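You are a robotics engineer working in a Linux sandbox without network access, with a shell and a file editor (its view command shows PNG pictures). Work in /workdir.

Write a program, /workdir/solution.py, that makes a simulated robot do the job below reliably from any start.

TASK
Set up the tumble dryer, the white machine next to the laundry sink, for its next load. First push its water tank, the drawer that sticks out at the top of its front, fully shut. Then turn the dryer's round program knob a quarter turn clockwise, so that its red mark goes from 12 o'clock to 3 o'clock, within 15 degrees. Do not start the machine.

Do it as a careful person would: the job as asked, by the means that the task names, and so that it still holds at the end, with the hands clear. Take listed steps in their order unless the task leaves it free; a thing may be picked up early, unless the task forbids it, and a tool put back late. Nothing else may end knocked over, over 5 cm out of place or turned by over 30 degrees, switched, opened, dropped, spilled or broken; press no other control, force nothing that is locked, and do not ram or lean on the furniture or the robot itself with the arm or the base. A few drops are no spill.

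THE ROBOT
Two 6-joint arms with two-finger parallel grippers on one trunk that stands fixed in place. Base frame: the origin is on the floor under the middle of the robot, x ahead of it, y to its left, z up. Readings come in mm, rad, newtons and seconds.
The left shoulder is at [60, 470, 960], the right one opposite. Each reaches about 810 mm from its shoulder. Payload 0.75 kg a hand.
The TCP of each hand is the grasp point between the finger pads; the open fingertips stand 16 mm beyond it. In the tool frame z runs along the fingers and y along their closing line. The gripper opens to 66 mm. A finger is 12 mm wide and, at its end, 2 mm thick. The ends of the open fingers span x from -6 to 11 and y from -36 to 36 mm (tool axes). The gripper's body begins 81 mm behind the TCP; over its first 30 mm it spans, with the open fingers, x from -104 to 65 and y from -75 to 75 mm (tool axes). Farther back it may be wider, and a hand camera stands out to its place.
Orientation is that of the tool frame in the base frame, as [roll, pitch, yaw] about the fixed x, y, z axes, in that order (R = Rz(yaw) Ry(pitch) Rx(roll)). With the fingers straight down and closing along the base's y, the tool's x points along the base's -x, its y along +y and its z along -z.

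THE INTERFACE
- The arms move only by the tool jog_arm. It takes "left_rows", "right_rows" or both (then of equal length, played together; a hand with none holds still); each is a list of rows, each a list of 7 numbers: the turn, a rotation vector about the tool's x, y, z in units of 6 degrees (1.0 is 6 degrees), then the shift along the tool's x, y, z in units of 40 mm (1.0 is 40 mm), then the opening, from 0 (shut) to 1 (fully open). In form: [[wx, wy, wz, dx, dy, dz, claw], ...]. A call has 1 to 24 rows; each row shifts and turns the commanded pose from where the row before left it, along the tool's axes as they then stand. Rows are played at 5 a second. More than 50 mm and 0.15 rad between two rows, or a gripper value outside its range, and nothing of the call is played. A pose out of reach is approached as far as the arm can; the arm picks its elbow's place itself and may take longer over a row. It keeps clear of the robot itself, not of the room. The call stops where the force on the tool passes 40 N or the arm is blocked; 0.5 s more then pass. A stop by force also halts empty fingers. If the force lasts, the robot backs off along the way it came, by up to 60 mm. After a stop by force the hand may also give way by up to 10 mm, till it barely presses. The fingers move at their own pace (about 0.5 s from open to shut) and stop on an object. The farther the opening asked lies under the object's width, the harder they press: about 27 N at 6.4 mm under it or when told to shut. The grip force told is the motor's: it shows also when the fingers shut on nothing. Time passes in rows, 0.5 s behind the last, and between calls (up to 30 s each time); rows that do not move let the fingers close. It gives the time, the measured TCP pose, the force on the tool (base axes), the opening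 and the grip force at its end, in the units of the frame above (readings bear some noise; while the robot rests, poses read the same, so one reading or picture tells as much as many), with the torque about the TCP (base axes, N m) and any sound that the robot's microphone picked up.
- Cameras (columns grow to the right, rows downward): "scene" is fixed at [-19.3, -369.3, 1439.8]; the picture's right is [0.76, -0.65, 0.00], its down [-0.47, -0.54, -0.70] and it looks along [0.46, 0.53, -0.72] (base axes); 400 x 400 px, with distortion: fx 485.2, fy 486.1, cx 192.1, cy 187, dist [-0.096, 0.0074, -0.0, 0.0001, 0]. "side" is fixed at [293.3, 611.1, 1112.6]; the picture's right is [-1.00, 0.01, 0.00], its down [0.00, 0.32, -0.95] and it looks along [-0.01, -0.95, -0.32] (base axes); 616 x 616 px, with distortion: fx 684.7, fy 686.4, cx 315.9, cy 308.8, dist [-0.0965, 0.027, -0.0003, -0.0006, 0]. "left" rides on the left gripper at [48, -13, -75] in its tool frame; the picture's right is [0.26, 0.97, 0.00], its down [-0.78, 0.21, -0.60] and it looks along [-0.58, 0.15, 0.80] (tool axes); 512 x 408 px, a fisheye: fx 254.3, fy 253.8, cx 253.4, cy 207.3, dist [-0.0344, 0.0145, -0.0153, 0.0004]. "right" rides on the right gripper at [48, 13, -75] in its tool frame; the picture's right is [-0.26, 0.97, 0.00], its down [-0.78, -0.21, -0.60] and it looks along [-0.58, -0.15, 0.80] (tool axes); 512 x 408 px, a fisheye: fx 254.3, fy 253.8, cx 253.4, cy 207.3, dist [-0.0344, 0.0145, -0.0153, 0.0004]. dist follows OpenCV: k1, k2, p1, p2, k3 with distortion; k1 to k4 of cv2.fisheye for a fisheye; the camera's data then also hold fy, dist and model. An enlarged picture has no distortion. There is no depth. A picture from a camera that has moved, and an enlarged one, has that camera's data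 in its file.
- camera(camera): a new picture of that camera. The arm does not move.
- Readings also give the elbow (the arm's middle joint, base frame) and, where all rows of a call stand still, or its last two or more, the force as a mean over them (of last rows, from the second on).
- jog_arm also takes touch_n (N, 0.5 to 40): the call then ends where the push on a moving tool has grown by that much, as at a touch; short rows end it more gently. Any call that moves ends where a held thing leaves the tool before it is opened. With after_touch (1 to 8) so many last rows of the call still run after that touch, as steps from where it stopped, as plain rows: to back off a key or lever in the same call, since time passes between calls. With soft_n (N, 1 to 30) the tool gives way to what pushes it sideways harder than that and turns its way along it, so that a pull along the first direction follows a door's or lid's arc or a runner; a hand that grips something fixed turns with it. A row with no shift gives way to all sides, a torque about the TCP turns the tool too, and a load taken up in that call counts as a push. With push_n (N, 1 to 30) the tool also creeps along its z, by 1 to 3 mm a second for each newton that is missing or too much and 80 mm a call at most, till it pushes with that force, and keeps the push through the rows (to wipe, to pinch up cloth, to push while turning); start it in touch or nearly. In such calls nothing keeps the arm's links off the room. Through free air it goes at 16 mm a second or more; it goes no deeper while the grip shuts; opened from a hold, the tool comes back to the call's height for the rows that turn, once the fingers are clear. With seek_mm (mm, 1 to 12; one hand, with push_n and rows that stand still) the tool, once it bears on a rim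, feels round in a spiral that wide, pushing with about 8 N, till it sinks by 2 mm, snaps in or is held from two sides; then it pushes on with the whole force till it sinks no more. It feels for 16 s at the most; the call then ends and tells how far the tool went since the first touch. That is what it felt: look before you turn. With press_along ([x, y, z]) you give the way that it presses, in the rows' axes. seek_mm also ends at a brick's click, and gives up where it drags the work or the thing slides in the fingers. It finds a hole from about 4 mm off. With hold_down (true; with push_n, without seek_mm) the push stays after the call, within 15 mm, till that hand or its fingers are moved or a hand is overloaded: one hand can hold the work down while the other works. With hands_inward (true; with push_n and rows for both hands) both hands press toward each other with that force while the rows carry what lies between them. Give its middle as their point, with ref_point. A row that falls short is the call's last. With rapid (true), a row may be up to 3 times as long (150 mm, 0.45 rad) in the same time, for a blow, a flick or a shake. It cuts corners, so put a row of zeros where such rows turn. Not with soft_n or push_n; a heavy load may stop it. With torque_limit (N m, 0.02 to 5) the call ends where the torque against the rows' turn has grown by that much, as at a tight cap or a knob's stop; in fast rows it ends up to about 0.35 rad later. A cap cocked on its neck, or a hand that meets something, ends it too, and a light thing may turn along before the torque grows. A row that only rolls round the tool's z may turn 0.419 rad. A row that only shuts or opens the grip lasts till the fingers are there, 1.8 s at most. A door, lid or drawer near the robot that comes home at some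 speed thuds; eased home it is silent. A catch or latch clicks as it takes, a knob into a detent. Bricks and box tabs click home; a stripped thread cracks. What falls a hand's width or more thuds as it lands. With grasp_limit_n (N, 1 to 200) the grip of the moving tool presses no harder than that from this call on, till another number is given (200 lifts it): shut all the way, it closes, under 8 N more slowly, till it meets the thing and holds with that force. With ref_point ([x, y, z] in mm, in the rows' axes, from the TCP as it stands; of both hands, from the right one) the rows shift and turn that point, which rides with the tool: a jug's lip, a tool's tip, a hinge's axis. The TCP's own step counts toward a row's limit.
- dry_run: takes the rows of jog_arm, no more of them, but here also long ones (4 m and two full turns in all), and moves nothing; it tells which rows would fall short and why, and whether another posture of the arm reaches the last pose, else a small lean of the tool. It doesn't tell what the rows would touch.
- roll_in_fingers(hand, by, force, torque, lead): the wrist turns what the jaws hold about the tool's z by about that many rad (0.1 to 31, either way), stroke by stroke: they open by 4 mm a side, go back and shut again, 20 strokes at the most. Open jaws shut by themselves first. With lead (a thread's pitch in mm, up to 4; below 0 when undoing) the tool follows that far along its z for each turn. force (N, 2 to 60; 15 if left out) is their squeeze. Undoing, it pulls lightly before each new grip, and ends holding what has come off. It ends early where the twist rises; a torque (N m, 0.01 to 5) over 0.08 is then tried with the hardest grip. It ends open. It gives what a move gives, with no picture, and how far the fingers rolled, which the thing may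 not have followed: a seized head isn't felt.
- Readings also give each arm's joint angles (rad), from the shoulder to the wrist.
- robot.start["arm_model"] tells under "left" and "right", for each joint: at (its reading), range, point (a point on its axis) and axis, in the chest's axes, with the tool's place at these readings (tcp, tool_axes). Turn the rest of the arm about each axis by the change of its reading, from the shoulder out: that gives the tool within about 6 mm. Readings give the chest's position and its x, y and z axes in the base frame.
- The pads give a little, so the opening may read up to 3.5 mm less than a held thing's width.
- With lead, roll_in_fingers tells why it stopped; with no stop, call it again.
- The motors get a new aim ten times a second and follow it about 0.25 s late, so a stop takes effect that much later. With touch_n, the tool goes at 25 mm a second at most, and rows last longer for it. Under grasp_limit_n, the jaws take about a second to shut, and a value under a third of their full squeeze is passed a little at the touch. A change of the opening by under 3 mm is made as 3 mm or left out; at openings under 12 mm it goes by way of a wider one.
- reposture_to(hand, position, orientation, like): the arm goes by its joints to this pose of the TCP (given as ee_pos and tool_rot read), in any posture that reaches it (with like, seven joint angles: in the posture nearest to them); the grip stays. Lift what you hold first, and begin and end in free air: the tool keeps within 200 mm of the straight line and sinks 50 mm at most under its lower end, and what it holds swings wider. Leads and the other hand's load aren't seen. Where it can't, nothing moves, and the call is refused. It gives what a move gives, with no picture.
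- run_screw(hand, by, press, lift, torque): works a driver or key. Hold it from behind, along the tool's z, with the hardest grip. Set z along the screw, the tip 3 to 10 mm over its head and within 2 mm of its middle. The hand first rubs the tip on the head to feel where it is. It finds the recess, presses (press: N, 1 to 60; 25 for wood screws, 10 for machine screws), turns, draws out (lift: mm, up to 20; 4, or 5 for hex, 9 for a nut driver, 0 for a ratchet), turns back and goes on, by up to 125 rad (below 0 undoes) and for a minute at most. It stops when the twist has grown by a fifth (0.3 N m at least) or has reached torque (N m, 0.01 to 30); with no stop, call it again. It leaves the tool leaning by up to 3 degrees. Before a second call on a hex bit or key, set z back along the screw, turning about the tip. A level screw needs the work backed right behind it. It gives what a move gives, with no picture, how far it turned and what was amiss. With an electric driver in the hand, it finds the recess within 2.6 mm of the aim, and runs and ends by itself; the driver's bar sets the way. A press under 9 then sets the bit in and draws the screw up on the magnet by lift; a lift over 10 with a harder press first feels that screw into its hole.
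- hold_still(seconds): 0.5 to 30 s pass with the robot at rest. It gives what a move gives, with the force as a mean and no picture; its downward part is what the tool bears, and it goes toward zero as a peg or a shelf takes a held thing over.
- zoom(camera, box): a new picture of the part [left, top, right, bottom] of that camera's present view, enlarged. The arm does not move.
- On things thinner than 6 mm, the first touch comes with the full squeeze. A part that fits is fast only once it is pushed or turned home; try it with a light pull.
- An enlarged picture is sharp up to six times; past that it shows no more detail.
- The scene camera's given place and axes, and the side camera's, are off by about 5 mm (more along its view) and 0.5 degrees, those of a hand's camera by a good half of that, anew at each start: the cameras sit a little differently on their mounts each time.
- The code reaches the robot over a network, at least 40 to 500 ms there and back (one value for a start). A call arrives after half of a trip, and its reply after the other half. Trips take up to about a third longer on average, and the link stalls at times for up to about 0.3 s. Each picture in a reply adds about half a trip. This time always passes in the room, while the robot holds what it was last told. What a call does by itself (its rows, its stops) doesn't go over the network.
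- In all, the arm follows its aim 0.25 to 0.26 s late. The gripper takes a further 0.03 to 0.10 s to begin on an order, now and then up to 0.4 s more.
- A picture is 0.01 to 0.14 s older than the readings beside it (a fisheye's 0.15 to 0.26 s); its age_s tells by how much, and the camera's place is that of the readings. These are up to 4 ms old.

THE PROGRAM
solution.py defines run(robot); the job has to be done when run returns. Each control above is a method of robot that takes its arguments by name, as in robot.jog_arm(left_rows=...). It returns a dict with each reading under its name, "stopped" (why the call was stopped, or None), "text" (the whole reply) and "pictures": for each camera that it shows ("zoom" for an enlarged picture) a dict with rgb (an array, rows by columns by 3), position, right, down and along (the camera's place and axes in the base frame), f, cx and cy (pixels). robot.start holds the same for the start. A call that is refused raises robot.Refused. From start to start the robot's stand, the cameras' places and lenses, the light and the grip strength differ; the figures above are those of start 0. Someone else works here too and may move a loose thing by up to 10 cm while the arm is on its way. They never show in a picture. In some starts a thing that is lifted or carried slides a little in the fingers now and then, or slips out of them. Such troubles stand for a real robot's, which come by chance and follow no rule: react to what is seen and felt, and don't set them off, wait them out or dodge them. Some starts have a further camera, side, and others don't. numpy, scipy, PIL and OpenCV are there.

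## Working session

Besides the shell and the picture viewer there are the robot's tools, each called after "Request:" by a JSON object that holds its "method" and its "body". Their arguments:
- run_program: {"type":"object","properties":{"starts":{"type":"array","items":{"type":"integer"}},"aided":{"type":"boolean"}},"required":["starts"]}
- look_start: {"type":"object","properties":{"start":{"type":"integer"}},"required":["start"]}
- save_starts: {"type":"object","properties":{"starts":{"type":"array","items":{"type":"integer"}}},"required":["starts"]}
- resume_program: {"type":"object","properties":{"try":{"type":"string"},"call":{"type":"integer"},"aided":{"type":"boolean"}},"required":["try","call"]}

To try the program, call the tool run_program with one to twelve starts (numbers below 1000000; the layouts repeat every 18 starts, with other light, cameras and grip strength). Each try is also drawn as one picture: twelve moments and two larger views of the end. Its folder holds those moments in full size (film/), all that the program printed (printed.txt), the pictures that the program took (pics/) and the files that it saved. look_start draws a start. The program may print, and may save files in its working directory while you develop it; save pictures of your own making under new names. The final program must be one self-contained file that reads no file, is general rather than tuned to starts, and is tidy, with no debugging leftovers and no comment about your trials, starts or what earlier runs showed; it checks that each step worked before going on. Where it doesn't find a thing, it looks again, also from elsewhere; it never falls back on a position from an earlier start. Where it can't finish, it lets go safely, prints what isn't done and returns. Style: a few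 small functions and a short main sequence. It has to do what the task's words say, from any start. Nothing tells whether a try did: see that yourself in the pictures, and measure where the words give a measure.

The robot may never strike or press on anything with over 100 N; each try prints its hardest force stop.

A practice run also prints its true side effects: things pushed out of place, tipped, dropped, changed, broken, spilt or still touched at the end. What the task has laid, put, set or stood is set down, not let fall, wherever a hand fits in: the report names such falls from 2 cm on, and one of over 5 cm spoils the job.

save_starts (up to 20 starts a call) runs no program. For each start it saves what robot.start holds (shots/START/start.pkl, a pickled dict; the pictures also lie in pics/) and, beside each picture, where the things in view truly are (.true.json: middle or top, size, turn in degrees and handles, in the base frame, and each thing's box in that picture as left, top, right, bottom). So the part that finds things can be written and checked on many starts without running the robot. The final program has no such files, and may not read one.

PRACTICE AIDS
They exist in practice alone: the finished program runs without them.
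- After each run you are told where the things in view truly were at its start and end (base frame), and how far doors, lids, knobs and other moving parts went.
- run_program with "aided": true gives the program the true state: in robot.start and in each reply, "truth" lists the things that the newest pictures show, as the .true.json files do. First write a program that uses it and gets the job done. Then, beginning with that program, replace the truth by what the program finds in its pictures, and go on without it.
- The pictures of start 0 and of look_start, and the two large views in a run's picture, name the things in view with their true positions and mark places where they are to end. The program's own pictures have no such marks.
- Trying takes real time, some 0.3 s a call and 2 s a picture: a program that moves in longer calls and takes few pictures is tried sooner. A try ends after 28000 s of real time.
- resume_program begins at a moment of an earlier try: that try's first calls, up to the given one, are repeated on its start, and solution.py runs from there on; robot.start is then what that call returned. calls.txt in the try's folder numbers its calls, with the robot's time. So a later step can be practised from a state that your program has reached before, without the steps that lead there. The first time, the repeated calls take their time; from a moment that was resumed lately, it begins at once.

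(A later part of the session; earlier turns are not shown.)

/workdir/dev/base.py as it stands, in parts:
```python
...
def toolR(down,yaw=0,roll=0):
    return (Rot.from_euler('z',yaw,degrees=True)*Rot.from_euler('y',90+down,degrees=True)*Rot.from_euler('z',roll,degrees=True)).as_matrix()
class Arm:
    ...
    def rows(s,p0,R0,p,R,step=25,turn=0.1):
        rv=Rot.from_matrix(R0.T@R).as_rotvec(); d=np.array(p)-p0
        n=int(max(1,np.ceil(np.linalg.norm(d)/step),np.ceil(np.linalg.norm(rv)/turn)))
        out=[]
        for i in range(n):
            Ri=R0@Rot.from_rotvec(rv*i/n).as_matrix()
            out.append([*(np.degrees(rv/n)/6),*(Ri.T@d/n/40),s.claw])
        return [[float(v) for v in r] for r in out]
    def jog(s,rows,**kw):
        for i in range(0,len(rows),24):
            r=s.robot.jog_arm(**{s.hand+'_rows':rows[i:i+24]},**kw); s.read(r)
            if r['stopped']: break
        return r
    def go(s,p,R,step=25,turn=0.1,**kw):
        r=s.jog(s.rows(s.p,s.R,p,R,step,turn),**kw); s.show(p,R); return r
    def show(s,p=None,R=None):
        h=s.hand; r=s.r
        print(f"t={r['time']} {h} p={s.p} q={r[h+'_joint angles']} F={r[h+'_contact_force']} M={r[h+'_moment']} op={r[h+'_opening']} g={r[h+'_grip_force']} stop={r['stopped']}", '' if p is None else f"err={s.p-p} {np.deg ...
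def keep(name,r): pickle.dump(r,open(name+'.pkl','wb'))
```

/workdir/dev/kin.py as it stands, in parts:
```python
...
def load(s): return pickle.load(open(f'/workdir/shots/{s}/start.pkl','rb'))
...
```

```bash
cd /workdir/runs/002_start8; ls . pics film; head -c 5000 printed.txt; cat calls.txt | cut -c1-200 | head -20
```

```text
.:
c3.pkl
calls.txt
film
film.png
pics
printed.txt
s3.pkl
solution.py
v1.pkl
v2.pkl
v3.pkl
z1.pkl

film:
00_0s.png
01_0s.png
02_6s.png
03_6s.png
04_11s.png
05_11s.png
06_20s.png
07_20s.png
08_22s.png
09_22s.png
10_22s.png
11_22s.png

pics:
000_left.json
000_left.png
000_right.json
000_right.png
000_scene.json
000_scene.png
000_side.json
000_side.png
007_right.json
007_right.png
008_zoom.json
008_zoom.png
029_right.json
029_right.png
032_right.json
032_right.png
033_side.json
033_side.png
034_scene.json
034_scene.png
t=2.2 right p=[ 330.4 -199.6  956.2] q=[0.892, 0.037, 0.0, 1.902, -0.234, 1.063, 0.993] F=[9.7, 11.8, 1.3] M=[-0.26, 0.29, -0.07] op=66.0 g=0.1 stop=None err=[ 0.4  0.4 -3.8] [-0.64  0.39 -0.2 ]
time: 2.2
left_ee_pos: [347.0, 71.9, 995.3]
left_tool_rot: [3.13, -0.009, 3.142]
left_contact_force: [3.8, -5.1, 3.4]
left_moment: [0.28, 0.27, 0.01]
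left_opening: 66.0
left_grip_force: 0.1
left_joint angles: [0.946, 0.49, 0.0, 1.086, 0.0, 1.58, 0.944]
left_elbow: [172.9, 313.0, 1196.0]
right_ee_pos: [330.4, -199.6, 956.2]
right_tool_rot: [-3.13, 0.255, 3.141]
right_contact_force: [9.7, 11.8, 1.3]
right_moment: [-0.26, 0.29, -0.07]
right_opening: 66.0
right_grip_force: 0.1
right_joint angles: [0.892, 0.037, 0.0, 1.902, -0.234, 1.063, 0.993]
right_elbow: [103.9, -415.1, 1258.1]
right joints allow a turn about the tool's z of: [1.92, -4.014]
chest position: [-0.1, 0.0, 960.0]
chest axes: [[1.0, 0.0, 0.0], [0.0, 1.0, 0.0], [0.0, 0.0, 1.0]]
['stopped', 'text', 'time', 'left_ee_pos', 'left_tool_rot', 'left_contact_force', 'left_moment', 'left_opening', 'left_grip_force', 'left_joint angles', 'left_elbow', 'right_ee_pos', 'right_tool_rot', 'right_contact_force', 'right_moment', 'right_opening', 'right_grip_force', 'right_joint angles', 'right_elbow', "right joints allow a turn about the tool's z of", 'chest position', 'chest axes', 'truth', 'pictures'] []
t=3.3 right p=[ 330.1 -199.9  956.4] q=[0.894, 0.035, 0.0, 1.904, -0.237, 1.061, 0.995] F=[10.3, 11.1, 1.4] M=[-0.29, 0.29, -0.08] op=66.0 g=0.1 stop=None 
t=4.3 right p=[ 330.1 -199.9  956.4] q=[0.894, 0.035, 0.0, 1.904, -0.237, 1.061, 0.995] F=[9.5, 10.8, 0.7] M=[-0.24, 0.32, -0.1] op=66.0 g=0.0 stop=None 
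t=6.2 right p=[ 303.4 -149.2  871.1] q=[1.192, 0.223, 0.0, 2.105, -0.892, 0.761, 1.855] F=[0.8, 2.3, 6.1] M=[-0.33, -0.04, -0.27] op=66.0 g=0.1 stop=None err=[ 3.4  0.8 11.1] [ 1.14 -0.71 -0.42]
t=7.2 right p=[ 300.5 -149.4  859.3] q=[1.201, 0.255, 0.0, 2.108, -0.911, 0.757, 1.876] F=[1.3, 1.8, 5.4] M=[-0.28, -0.07, -0.28] op=66.0 g=0.0 stop=None err=[ 0.5  0.6 -0.7] [ 0.03 -0.58  0.11]
taken
2.03 times; it has an f, cx and cy of its own
{'position': array([ 216.8, -136.1,  891.5]), 'right': array([0.21, 0.97, 0.15]), 'down': array([ 0.28, -0.21,  0.94]), 'along': array([ 0.94, -0.15, -0.32]), 'f': 515.8, 'cx': 248.1, 'cy': 411.6, 'age_s': 0.217}
18 0 -90 every row is in reach
18 0 -135 every row is in reach
18 10 -90 every row is in reach
18 10 -135 every row is in reach
18 20 -90 every row is in reach
18 20 -135 every row is in reach
40 0 -90 right hand would fall short: row 2 (row 2: the arm would meet the robot's body; short by 29.0 mm and 0.297 rad; no clear posture reaches the last pose from here; it does with the tool turned by [0.0, 0.192, -0.192] rad about the base axes)
40 0 -135 right hand would fall short: row 2 (row 2: the arm would meet the robot's body; short by 28.0 mm and 0.297 rad; no clear posture reaches the last pose from here; it does with the tool turned by [0.0, -0.192, 0.192] rad about the base axes)
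40 10 -90 every row is in reach
40 10 -135 every row is in reach
40 20 -90 every row is in reach
40 20 -135 every row is in reach
60 0 -90 right hand would fall short: row 2 (row 2: the arm would meet the robot's body; short by 24.0 mm and 0.297 rad; no clear posture reaches the last pose from here; it does with the tool turned by [0.0, 0.367, -0.367] rad about the base axes)
60 0 -135 right hand would fall short: row 2 (row 2: the arm would meet the robot's body; short by 24.0 mm and 0.297 rad; no clear posture reaches the last pose from here; it does with the tool turned by [0.0, 0.367, -0.367] rad about the base axes)
60 10 -90 right hand would fall short: row 2 (row 2: the arm would meet the robot's body; short by 12.0 mm and 0.122 rad; no clear posture reaches the last pose from here; it does with the tool turned by [-0.035, 0.192, -0.175] rad about the base axes)
60 10 -135 right hand would fall short: row 2 (row 2: the arm would meet the robot's body; short by 12.0 mm and 0.122 rad; no clear posture reaches the last pose from here; it does with the tool turned by [-0.035, 0.192, -0.175] rad about the base axes)
60 20 -90 every row is in reach
60 20 -135 every row is in reach
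t=15.9 right p=[ 346.2 -152.8  803. ] q=[1.201, 0.541, 0.0, 2.122, -1.545, 0.864, 2.529] F=[-4.0, -8.7, 6.8] M=[0.13, 0.38, 0.11] op=66.0 g=0.0 stop=None err=[-2.8 -0.6 -3. ] [-0.44  0.8   0.54]
t=20.4 right p=[ 369.8 -151.   797.1] q=[1.171, 0.625, 0.0, 2.084, -1.677, 0.944, 1.079] F=[-1.3, -2.2, 5.6] M=[0.16, 0.38, 0.04] op=66.0 g=0.0 stop=None err=[0.8 1.6 1.1] [ 0.57 -0.21 -0.18]
1 2.2 s jog_arm
2 3.3 s jog_arm
3 4.3 s jog_arm
4 6.2 s jog_arm
5 7.2 s jog_arm
6 7.5 s camera
7 8.1 s zoom
8 8.6 s dry_run
9 8.9 s dry_run
10 9.2 s dry_run
11 9.6 s dry_run
12 9.9 s dry_run
13 10.2 s dry_run
14 10.6 s dry_run
15 10.9 s dry_run
16 11.2 s dry_run
17 11.6 s dry_run
18 11.9 s dry_run
19 12.2 s dry_run
20 12.6 s dry_run
```

View /workdir/runs/002_start8/film.png

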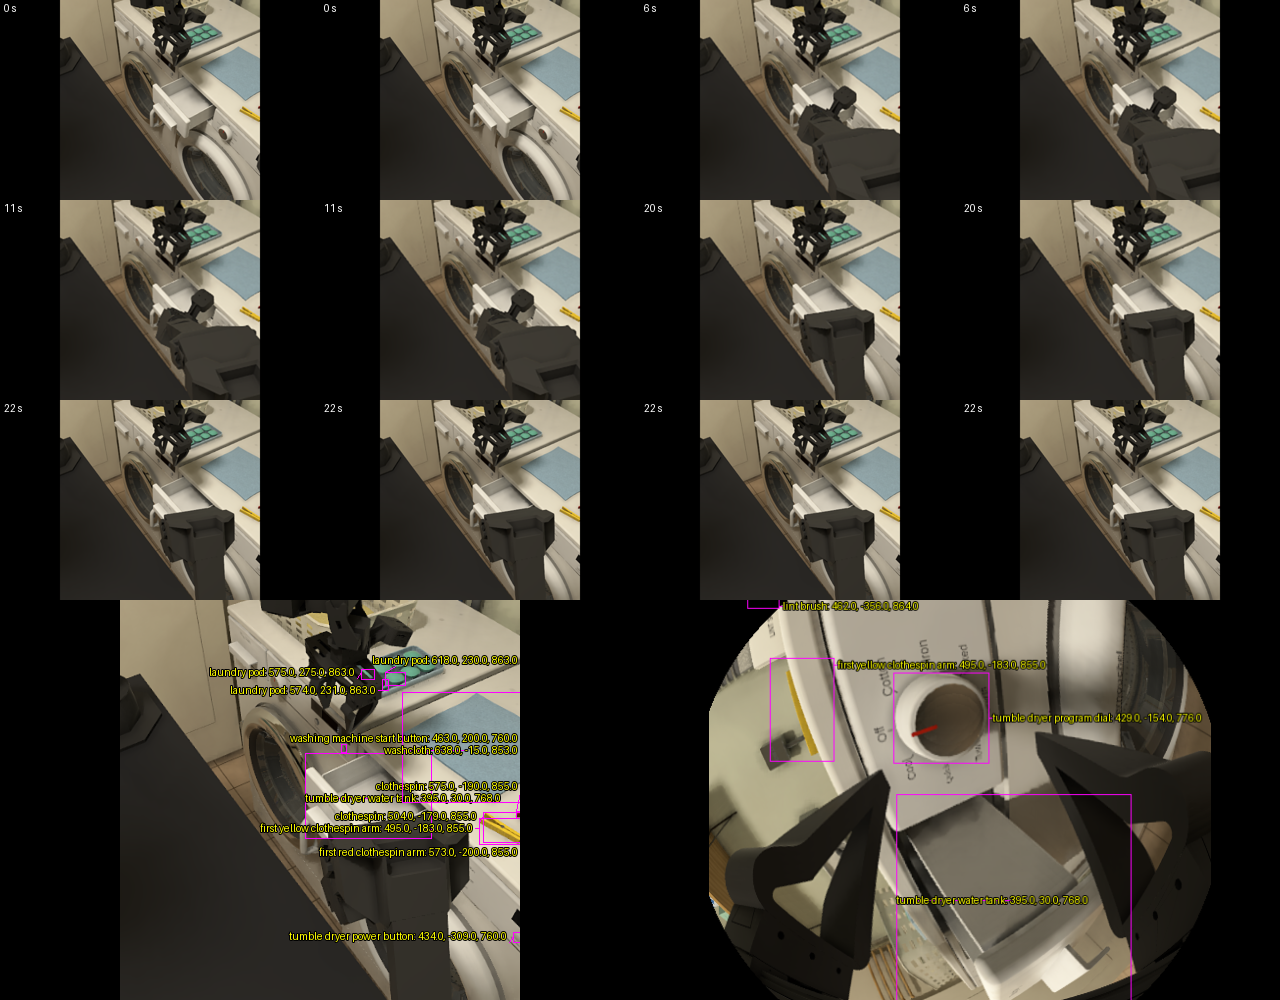

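```bash
cd /workdir/runs/002_start8/pics; python3 -c "
import cv2,numpy as np
a=[cv2.imread(f) for f in ['007_right.png','008_zoom.png','029_right.png','032_right.png']]
print([x.shape for x in a])
a=[cv2.resize(x,(int(x.shape[1]*612/x.shape[0]),612),interpolation=cv2.INTER_CUBIC) for x in a]
a=[np.pad(x,((0,0),(0,768-x.shape[1]),(0,0))) for x in a]
cv2.imwrite('/workdir/tmp.png',np.vstack([np.hstack(a[:2]),np.hstack(a[2:])]))"
```

```text
[(408, 512, 3), (512, 512, 3), (408, 512, 3), (408, 512, 3)]
```

View /workdir/tmp.png

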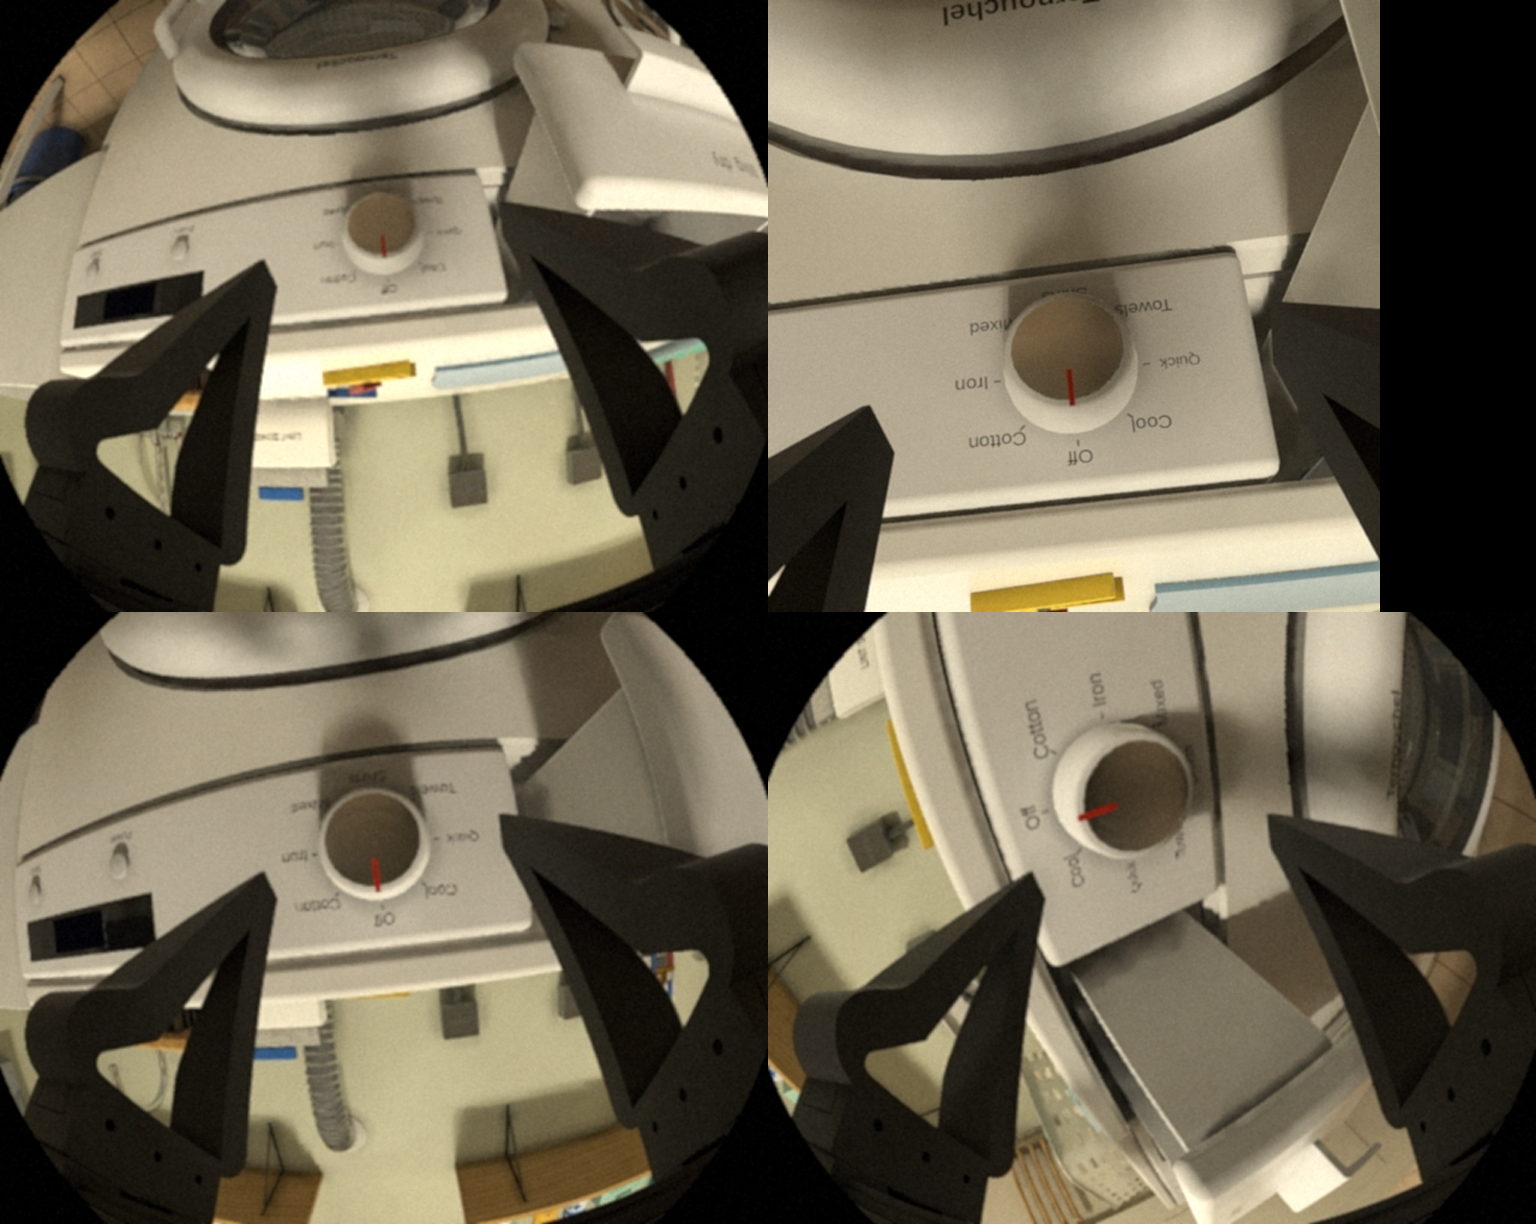

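View /workdir/runs/002_start8/pics/033_side.png

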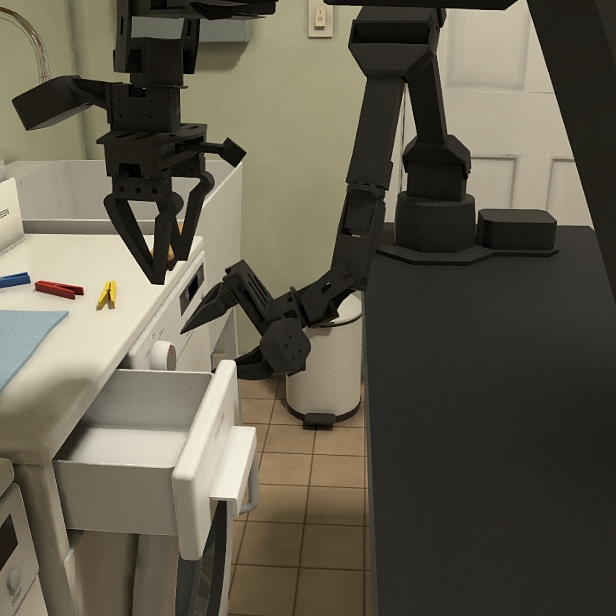

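```bash
cd /workdir; cat > dev/e2.py <<'E'
import sys
def proj(pic,P):
    c=(np.array(P,float)-pic['position'])@np.array([pic['right'],pic['down'],pic['along']]).T
    if pic.get('model')=='fisheye':
        r=np.hypot(c[0],c[1]); th=np.arctan2(r,c[2]); s=th*(1-0.0344*th*th)/r
    else: s=1/c[2]
    return pic['f']*c[0]*s+pic['cx'],pic['f']*c[1]*s+pic['cy']
def look(robot,cam,name,P=None,half=50):
    r=robot.camera(camera=cam); keep(name,r)
    for t in r['truth']:
        if 'tank' in t['name'] or 'dial' in t['name']: print('   ',name,t['name'],t['now'])
    if P is not None:
        u,v=proj(r['pictures'][cam],P); h,w=r['pictures'][cam]['rgb'].shape[:2]
        u=min(max(u,half),w-half); v=min(max(v,half),h-half)
        keep(name+'z',robot.zoom(camera=cam,box=[int(u-half),int(v-half),int(u+half),int(v+half)]))
def snd(r): print('     ',[l for l in r['text'].split('\n') if not l.startswith(('left','right','chest','time'))])
def run(robot):
    R=Arm(robot,'right'); L=Arm(robot,'left')
    T={t['name']:t for t in robot.start['truth']}
    D=T['tumble dryer program dial']; K=np.array(D['pivot']); a=np.array(D['axis']); a/=np.linalg.norm(a); yaw=np.degrees(np.arctan2(a[1],a[0]))
    H=np.array(T['tumble dryer water tank']['handles'][0])
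    L.go(np.array([290,80,930.]),toolR(65)); look(robot,'left','l0',H,120)
    R.go(np.array([310,-200,950.]),toolR(70))
    R.go(np.array([290,-180,870.]),toolR(55)); look(robot,'right','r0',K,50)
    L.claw=0
    P=H+[0,0,42]-a*15
    L.go(P+[0,0,60],toolR(55,yaw)); L.go(P,toolR(55,yaw)); L.go(P,toolR(55,yaw)); look(robot,'left','l1');look(robot,'side','s1',H,100)
    for i in range(8):
        d=(40,40,30,15,10,10,10,10)[i]
        r=L.jog(L.rows(np.zeros(3),L.R,a*d,L.R,5),touch_n=30); L.show(); snd(r)
        print('along',(L.p-H)@a); look(robot,'right',f'p{i}')
        if r['stopped']: break
    look(robot,'side','s2',H+a*130,100)
    L.go(L.p-a*60,L.R); L.go(np.array([300,60,880.]),toolR(55)); L.claw=1; L.go(np.array([300,60,880.]),toolR(55)); look(robot,'left','l2',H+a*130,120)
    look(robot,'right','r1',K+[0,100,0],100)
    L.go(np.array([300,200,980.]),toolR(75))
    R.go(K-a*100+[0,0,30],toolR(35,yaw,0)); look(robot,'right','r2',K,60)
    R.go(K-a*70+[0,0,10],toolR(25,yaw,-45))
    R.go(K-a*50,toolR(15,yaw,-100)); R.go(K-a*50,toolR(15,yaw,-100));look(robot,'right','r3',K-a*20,80)
    Rg=toolR(0,yaw,-100)
    R.go(K-a*30,toolR(7,yaw,-100),step=5); R.go(K-a*22,Rg,step=5);R.go(K-a*22,Rg,step=5); look(robot,'right','r4'); look(robot,'side','s3',K,60)
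    R.claw=0
    r=R.jog([[0,0,0,0,0,0,0]]*3); R.show(); look(robot,'right','r5')
    for i in range(3):
        r=R.jog([[0,0,1,0,0,0,0]]*5); R.show(); snd(r); print(np.degrees(Rot.from_matrix(Rg.T@R.R).as_rotvec())); look(robot,'right',f't{i}')
    R.claw=1
    r=R.jog([[0,0,0,0,0,0,1]]*3); R.show(); look(robot,'right','r6')
    R.go(K-a*50,toolR(15,yaw,-10),step=5)
    R.go(K-a*100+[0,0,30],toolR(35,yaw,0)); look(robot,'right','r7',K,60)
E
cat dev/base.py dev/e2.py > solution.py
```

```text
(no output)
```

Request:
{"method": "run_program", "body": {"starts": [0], "aided": true}}

```text
start 0: the program ran to its end; ended at 74 s after 67 calls; force stops 1, the hardest at 40 N; side effects: none; picture: runs/003_start0/film.png
truly, at the start (base frame, mm): tumble dryer water tank middle [453.0, 28.0, 768.0], slid to 120.0 (shut 0.0, open 200.0); tumble dryer program dial middle [479.0, -157.0, 776.0], turned to -0.0 degrees (shut 0.0, open 315.0); lint brush middle [503.0, -360.0, 864.0], turned -90.0 degrees; first yellow clothespin arm middle [543.0, -189.0, 855.0], turned to -0.0 degrees (shut 0.0, open 19.0); clothespin middle [553.0, -185.0, 855.0], turned 11.0 degrees; tumble dryer power button middle [477.0, -312.0, 760.0], slid to -0.0 (shut 0.0, open 2.0); first red clothespin arm middle [621.0, -210.0, 855.0], turned to -0.0 degrees (shut 0.0, open 19.0); clothespin middle [623.0, -200.0, 855.0], turned 66.0 degrees; tumble dryer start button middle [471.0, -417.0, 760.0], slid to -0.0 (shut 0.0, open 2.0); washing machine start button middle [529.0, 195.0, 760.0], slid to -0.0 (shut 0.0, open 2.0); laundry pod middle [641.0, 221.0, 863.0], turned -94.0 degrees; clothespin middle [706.0, -226.0, 855.0], turned 121.0 degrees; first blue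 clothespin arm middle [712.0, -234.0, 855.0], turned to -0.0 degrees (shut 0.0, open 19.0); laundry pod middle [644.0, 265.0, 863.0], turned -102.0 degrees; laundry pod middle [685.0, 219.0, 863.0], turned -102.0 degrees; washcloth middle [694.0, -27.0, 853.0], its own corners [[579.0, 83.0, 853.0], [582.0, -135.0, 853.0], [802.0, -133.0, 853.0], [799.0, 85.0, 853.0]], 100% lying open
truly, at the end (base frame, mm): tumble dryer water tank middle [573.0, 21.0, 768.0], slid to 0.1 (shut 0.0, open 200.0); tumble dryer program dial middle [479.0, -157.0, 776.0], turned to 0.6 degrees (shut 0.0, open 315.0); first yellow clothespin arm middle [543.0, -189.0, 855.0], turned to -0.0 degrees (shut 0.0, open 19.0); clothespin middle [553.0, -185.0, 855.0], turned 11.0 degrees; tumble dryer power button middle [477.0, -312.0, 760.0], slid to -0.0 (shut 0.0, open 2.0); lint brush middle [503.0, -360.0, 864.0], turned -90.0 degrees; first red clothespin arm middle [621.0, -210.0, 855.0], turned to -0.0 degrees (shut 0.0, open 19.0); clothespin middle [623.0, -200.0, 855.0], turned 66.0 degrees; tumble dryer start button middle [471.0, -417.0, 760.0], slid to -0.0 (shut 0.0, open 2.0); washing machine start button middle [529.0, 195.0, 760.0], slid to -0.0 (shut 0.0, open 2.0); clothespin middle [706.0, -226.0, 855.0], turned 121.0 degrees; first blue clothespin arm middle [712.0, -234.0, 855.0], turned to -0.0 degrees (shut 0.0, open 19.0); washcloth middle [694.0, -27.0, 853.0], its own corners [[579.0, 83.0, 853.0], [582.0, -135.0, 853.0], [802.0, -133.0, 853.0], [799.0, 85.0, 853.0]], 100% lying open; washing machine power button middle [536.0, 300.0, 760.0], slid to -0.0 (shut 0.0, open 2.0); laundry pod middle [641.0, 221.0, 863.0], turned -94.0 degrees; laundry pod middle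 [644.0, 265.0, 863.0], turned -102.0 degrees
truly, parts that move: tumble dryer water tank slides from 0 (shut) to 200 (open) mm: 120 at the start, 0 to 120 on the way, 0.1 at the end; tumble dryer program dial turns from 0 (shut) to 315 (open) degrees: -0 at the start, -0 to 26.3 on the way, 0.6 at the end; first yellow clothespin arm turns from 0 (shut) to 19 (open) degrees: -0 at the start, -0 to -0 on the way, -0 at the end; tumble dryer power button slides from 0 (shut) to 2 (open) mm: -0 at the start, -0 to -0 on the way, -0 at the end; first red clothespin arm turns from 0 (shut) to 19 (open) degrees: -0 at the start, -0 to -0 on the way, -0 at the end; tumble dryer start button slides from 0 (shut) to 2 (open) mm: -0 at the start, -0 to -0 on the way, -0 at the end; washing machine start button slides from 0 (shut) to 2 (open) mm: -0 at the start, -0 to -0 on the way, -0 at the end; first blue clothespin arm turns from 0 (shut) to 19 (open) degrees: -0 at the start, -0 to -0 on the way, -0 at the end
14] F=[-10.4, -8.1, 10.1] M=[0.02, 0.24, -0.07] op=66.0 g=0.0 stop=None err=[-2.34  0.18 -1.8 ] [ 0.2  -0.    0.04]
t=54.8 right p=[ 464.9 -156.6  774.1] q=[1.007, 1.049, 0.0, 1.77, -2.053, 1.419, 1.114] F=[-14.4, -9.3, 9.7] M=[0.12, -0.12, -0.13] op=66.0 g=0.0 stop=None err=[-2.14  0.08 -1.9 ] [ 0.19 -0.23  0.08]
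    r4 tumble dryer water tank 0.1
    r4 tumble dryer program dial -0.0
    s3 tumble dryer water tank 0.1
    s3 tumble dryer program dial -0.0
t=59.1 right p=[ 465.2 -155.2  778.3] q=[1.009, 1.045, 0.0, 1.768, -2.054, 1.429, 1.124] F=[-16.5, -4.5, 10.5] M=[0.35, 0.63, -0.21] op=42.0 g=26.5 stop=None 
    r5 tumble dryer water tank 0.1
    r5 tumble dryer program dial 1.0
t=61.3 right p=[ 464.6 -155.7  770.4] q=[1.007, 1.054, 0.0, 1.768, -2.054, 1.41, 1.609] F=[-8.9, 1.5, 0.2] M=[-0.28, -0.23, -0.37] op=41.4 g=27.1 stop=None 
      ['stops so far: 1, the hardest at 40 N']
[-0.42 -0.38 28.51]
    t0 tumble dryer water tank 0.1
    t0 tumble dryer program dial 26.3
t=63.9 right p=[ 464.5 -165.7  755.5] q=[0.998, 1.075, 0.0, 1.77, -2.037, 1.393, 2.112] F=[1.3, 3.0, -3.0] M=[0.01, -0.2, 0.01] op=0.0 g=20.8 stop=stopped in row 5 (right hand): the held thing left the tool; the commanded pose is now the measured one 
      ['heard: click', 'stops so far: 1, the hardest at 40 N', 'stopped in row 5 (right hand): the held thing left the tool; the commanded pose is now the measured one']
[-1.95  1.64 56.12]
    t1 tumble dryer water tank 0.1
    t1 tumble dryer program dial 0.0
t=66.2 right p=[ 463.7 -166.1  751.6] q=[1.0, 1.079, 0.0, 1.772, -2.033, 1.382, 2.616] F=[0.6, 1.3, -3.7] M=[-0.18, -0.47, -0.08] op=0.0 g=20.5 stop=None 
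      ['stops so far: 1, the hardest at 40 N']
[-2.26  2.56 85.  ]
    t2 tumble dryer water tank 0.1
    t2 tumble dryer program dial -0.0
t=68.7 right p=[ 461.8 -176.   751.9] q=[0.998, 1.079, 0.0, 1.782, -2.007, 1.403, 2.637] F=[-14.2, -9.3, 4.9] M=[0.05, -0.25, -0.25] op=63.8 g=0.0 stop=None 
    r6 tumble dryer water tank 0.1
    r6 tumble dryer program dial 0.7
t=71.5 right p=[ 441.  -147.6  770.9] q=[1.051, 0.89, 0.0, 1.883, -1.941, 1.154, 2.601] F=[6.0, 8.4, -14.9] M=[-0.01, -0.34, -0.03] op=66.0 g=0.1 stop=None err=[ 1.91  7.41 -5.1 ] [-0.62  0.03  1.79]
t=73.2 right p=[ 387.9 -151.3  806.9] q=[1.108, 0.581, 0.0, 2.028, -1.56, 0.86, 2.477] F=[6.2, 10.5, -11.1] M=[-0.14, -0.31, -0.1] op=66.0 g=0.1 stop=None err=[-1.28  0.71  0.9 ] [-0.09 -0.57  0.17]
    r7 tumble dryer water tank 0.1
    r7 tumble dryer program dial 0.6
```

```bash
cd /workdir/runs/003_start0; grep -v "program dial" printed.txt | head -70 | cut -c1-260; cat > /workdir/dev/mont.py <<'E'
import sys,pickle,cv2,numpy as np
def mont(ims,cols=3,w=620,h=520,out='/workdir/tmp.png',names=None):
    o=[]
    for i,x in enumerate(ims):
        s=min(w/x.shape[1],h/x.shape[0]); x=cv2.resize(x,None,fx=s,fy=s,interpolation=cv2.INTER_CUBIC if s>1 else cv2.INTER_AREA)
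        if x.ndim==2: x=np.dstack([x]*3)
        x=np.pad(x[:h,:w],((0,max(0,h-x.shape[0])),(0,max(0,w-x.shape[1])),(0,0))).copy()
        if names: cv2.putText(x,str(names[i]),(5,22),0,0.7,(0,255,0),2)
        o.append(x)
    while len(o)%cols: o.append(o[0]*0)
    cv2.imwrite(out,np.vstack([np.hstack(o[i:i+cols]) for i in range(0,len(o),cols)]))
if __name__=='__main__':
    ims=[list(pickle.load(open(n+'.pkl','rb'))['pictures'].values())[0]['rgb'][:,:,::-1] for n in sys.argv[1:]]
    mont(ims,names=sys.argv[1:])
E
python3 /workdir/dev/mont.py l0 r0 r0z l1 s1z s2z l2 r1 r1z; cp /workdir/tmp.png /workdir/tmp1.png; python3 /workdir/dev/mont.py r2 r2z r3 r3z r4 s3z r5 t0 t1
```

```text
t=1.7 left p=[291.1  79.6 925.2] q=[1.211, 0.302, 0.0, 1.688, -0.469, 1.058, 1.428] F=[5.1, -13.3, 0.1] M=[0.33, 0.15, 0.19] op=66.0 g=0.1 stop=None err=[ 1.1 -0.4 -4.8] [0.81 0.42 0.28]
    l0 tumble dryer water tank 120.0
t=4.2 right p=[ 312.  -198.6  945. ] q=[0.974, -0.002, 0.0, 2.009, -0.342, 0.981, 1.147] F=[8.9, 12.3, -0.9] M=[-0.22, 0.23, -0.13] op=66.0 g=0.0 stop=None err=[ 2.   1.4 -5. ] [-0.68  0.81 -0.33]
t=5.8 right p=[ 293.4 -179.3  881.5] q=[1.187, 0.113, 0.0, 2.227, -0.916, 0.745, 1.874] F=[0.9, 2.8, 6.5] M=[-0.2, -0.01, -0.27] op=66.0 g=0.0 stop=None err=[ 3.4  0.7 11.5] [ 1.6  -1.11 -0.08]
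    r0 tumble dryer water tank 120.0
t=8.2 left p=[339.2  38.7 864.1] q=[1.201, 0.524, 0.0, 1.621, -0.757, 0.86, 1.613] F=[-6.1, 13.1, 3.1] M=[0.36, 0.05, 0.31] op=0.0 g=21.4 stop=None err=[-2.83  1.8  11.1 ] [-0.65 -0.26  0.09]
t=9.6 left p=[344.   34.7 792. ] q=[1.194, 0.682, 0.0, 1.618, -0.869, 0.75, 1.756] F=[-6.2, 12.2, 5.0] M=[0.28, -0.01, 0.28] op=0.0 g=21.4 stop=None err=[ 1.97 -2.2  -1.  ] [-0.19 -0.4  -0.39]
t=10.6 left p=[343.1  36.1 790.4] q=[1.194, 0.684, 0.0, 1.618, -0.857, 0.756, 1.752] F=[-4.4, 12.7, 2.3] M=[-0.34, -0.02, -0.28] op=0.0 g=20.9 stop=None err=[ 1.07 -0.8  -2.6 ] [-0.02  0.11 -0.  ]
    l1 tumble dryer water tank 120.0
    s1 tumble dryer water tank 120.0
t=14.6 left p=[378.6  33.2 793.2] q=[1.127, 0.723, 0.0, 1.525, -0.82, 0.756, 1.642] F=[-8.7, 14.3, 5.0] M=[0.38, -0.13, 0.17] op=0.0 g=20.9 stop=None 
      []
along 21.728923076099093
    p0 tumble dryer water tank 113.0
t=17.6 left p=[419.5  29.5 792.7] q=[1.056, 0.784, 0.0, 1.403, -0.771, 0.756, 1.518] F=[-10.9, 16.3, 5.1] M=[0.06, -0.08, -0.01] op=0.0 g=21.2 stop=None 
      []
along 62.77710273134282
    p1 tumble dryer water tank 72.2
t=20.2 left p=[448.   27.5 792.2] q=[1.007, 0.831, 0.0, 1.311, -0.733, 0.756, 1.428] F=[-12.2, 15.8, 5.1] M=[-0.27, -0.04, -0.19] op=0.0 g=20.8 stop=None 
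      []
along 91.34572540857341
    p2 tumble dryer water tank 43.2
t=22.2 left p=[465.2  25.9 791.9] q=[0.981, 0.864, 0.0, 1.243, -0.705, 0.768, 1.37] F=[-13.0, 17.7, 3.8] M=[-0.25, -0.12, -0.22] op=0.0 g=20.6 stop=None 
      []
along 108.61067641574951
    p3 tumble dryer water tank 26.0
t=24.1 left p=[475.   26.7 792.9] q=[0.965, 0.88, 0.0, 1.208, -0.689, 0.775, 1.342] F=[-11.6, 17.0, 4.8] M=[-0.32, -0.13, -0.22] op=0.0 g=21.7 stop=None 
      ['heard: click']
along 118.34517006873179
    p4 tumble dryer water tank 0.0
t=25.9 left p=[484.7  26.2 791.8] q=[0.951, 0.902, 0.0, 1.168, -0.677, 0.782, 1.312] F=[-12.4, 16.8, 4.4] M=[-0.28, -0.16, -0.26] op=0.0 g=21.6 stop=None 
      []
along 128.0577032151138
    p5 tumble dryer water tank 0.0
t=27.7 left p=[491.3  24.4 792.8] q=[0.942, 0.92, 0.0, 1.124, -0.653, 0.798, 1.276] F=[-17.4, 20.7, 4.9] M=[-0.23, -0.13, -0.22] op=0.0 g=21.3 stop=None 
      []
along 134.75366131849827
    p6 tumble dryer water tank -0.0
t=29.8 left p=[490.9  19.8 790.8] q=[0.946, 0.941, 0.0, 1.086, -0.625, 0.82, 1.248] F=[1.5, -3.1, -0.6] M=[-0.39, -0.03, -0.17] op=0.0 g=0.0 stop=stopped in row 3 (left hand): the force on the tool passed its limit at 40 N (the readings are from after the stop
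      ['stops so far: 1, the hardest at 40 N', 'stopped in row 3 (left hand): the force on the tool passed its limit at 40 N (the readings are from after the stop); the commanded pose is now the measured one']
along 134.62988391766046
    p7 tumble dryer water tank -0.0
    s2 tumble dryer water tank -0.0
t=32.8 left p=[433.1  29.8 777.6] q=[1.028, 0.846, 0.0, 1.323, -0.717, 0.778, 1.438] F=[11.0, -17.9, -8.2] M=[0.32, 0.08, 0.3] op=0.0 g=0.0 stop=None err=[  2.09   6.41 -13.2 ] [1.38 0.6  0.37]
t=35.2 left p=[300.5  58.5 884.3] q=[1.279, 0.419, 0.0, 1.731, -0.768, 0.937, 1.728] F=[5.1, -14.6, -4.3] M=[-0.3, 0.02, -0.27] op=0.0 g=0.1 stop=None err=[ 0.5 -1.5  4.3] [-0.49 -1.1  -0.38]
t=36.7 left p=[297.6  60.5 881.3] q=[1.279, 0.419, 0.0, 1.737, -0.75, 0.937, 1.721] F=[3.9, -14.9, -4.6] M=[0.15, -0.11, 0.11] op=65.8 g=0.1 stop=None err=[-2.4  0.5  1.3] [-0.26 -0.07 -0.09]
    l2 tumble dryer water tank 0.1
    r1 tumble dryer water tank 0.1
t=40.7 left p=[299.5 198.  981.2] q=[0.962, -0.056, 0.0, 1.927, -0.229, 1.124, 1.045] F=[6.5, -11.3, 0.5] M=[-0.29, -0.25, -0.05] op=65.8 g=0.0 stop=None err=[-0.5 -2.   1.2] [-0.48  0.1  -0.04]
t=42.6 right p=[ 385.  -149.6  806.6] q=[1.112, 0.572, 0.0, 2.032, -1.548, 0.845, 2.464] F=[-5.9, -10.7, 7.0] M=[0.15, 0.34, 0.1] op=66.0 g=0.1 stop=None err=[-4.18  2.41  0.6 ] [0.13 0.28 0.53]
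    r2 tumble dryer water tank 0.1
t=46.0 right p=[ 421.3 -154.8  787.7] q=[1.065, 0.73, 0.0, 1.97, -1.78, 0.986, 1.885] F=[-4.6, -5.2, 7.3] M=[0.14, 0.38, 0.05] op=66.0 g=0.1 stop=None err=[ 2.17 -0.99  1.7 ] [ 0.47  0.12 -0.1 ]
t=48.8 right p=[ 440.3 -154.8  775.7] q=[1.051, 0.876, 0.0, 1.895, -1.911, 1.168, 1.031] F=[-5.5, -7.9, 9.8] M=[0.11, 0.37, -0.04] op=66.0 g=0.0 stop=None err=[ 1.21  0.21 -0.3 ] [-0.26 -0.19 -0.07]
t=50.0 right p=[ 440.6 -154.8  775.7] q=[1.051, 0.876, 0.0, 1.895, -1.913, 1.169, 1.031] F=[-3.2, -3.0, 5.9] M=[0.0, 0.13, -0.08] op=66.0 g=0.1 stop=None err=[ 1.51  0.21 -0.3 ] [-0.26 -0.3  -0.05]
    r3 tumble dryer water tank 0.1
t=52.4 right p=[ 456.2 -155.3  776.6] q=[1.025, 0.955, 0.0, 1.838, -1.991, 1.285, 1.07] F=[-6.3, -8.1, 10.2] M=[0.02, 0.44, -0.01] op=66.0 g=0.1 stop=None err=[-2.85  0.9   0.6 ] [-0.37  0.47  0.22]
t=53.8 right p=[ 464.7 -156.5  774.2] q=[1.007, 1.047, 0.0, 1.772, -2.053, 1.417, 1.114] F=[-10.4, -8.1, 10.1] M=[0.02, 0.24, -0.07] op=66.0 g=0.0 stop=None err=[-2.34  0.18 -1.8 ] [ 0.2  -0.    0.04]
t=54.8 right p=[ 464.9 -156.6  774.1] q=[1.007, 1.049, 0.0, 1.77, -2.053, 1.419, 1.114] F=[-14.4, -9.3, 9.7] M=[0.12, -0.12, -0.13] op=66.0 g=0.0 stop=None err=[-2.14  0.08 -1.9 ] [ 0.19 -0.23  0.08]
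    r4 tumble dryer water tank 0.1
    s3 tumble dryer water tank 0.1
t=59.1 right p=[ 465.2 -155.2  778.3] q=[1.009, 1.045, 0.0, 1.768, -2.054, 1.429, 1.124] F=[-16.5, -4.5, 10.5] M=[0.35, 0.63, -0.21] op=42.0 g=26.5 stop=None 
    r5 tumble dryer water tank 0.1
t=61.3 right p=[ 464.6 -155.7  770.4] q=[1.007, 1.054, 0.0, 1.768, -2.054, 1.41, 1.609] F=[-8.9, 1.5, 0.2] M=[-0.28, -0.23, -0.37] op=41.4 g=27.1 stop=None 
      ['stops so far: 1, the hardest at 40 N']
[-0.42 -0.38 28.51]
    t0 tumble dryer water tank 0.1
t=63.9 right p=[ 464.5 -165.7  755.5] q=[0.998, 1.075, 0.0, 1.77, -2.037, 1.393, 2.112] F=[1.3, 3.0, -3.0] M=[0.01, -0.2, 0.01] op=0.0 g=20.8 stop=stopped in row 5 (right hand): the held thing left the tool; the commanded pose is now the measured one 
      ['heard: click', 'stops so far: 1, the hardest at 40 N', 'stopped in row 5 (right hand): the held thing left the tool; the commanded pose is now the measured one']
[-1.95  1.64 56.12]
    t1 tumble dryer water tank 0.1
```

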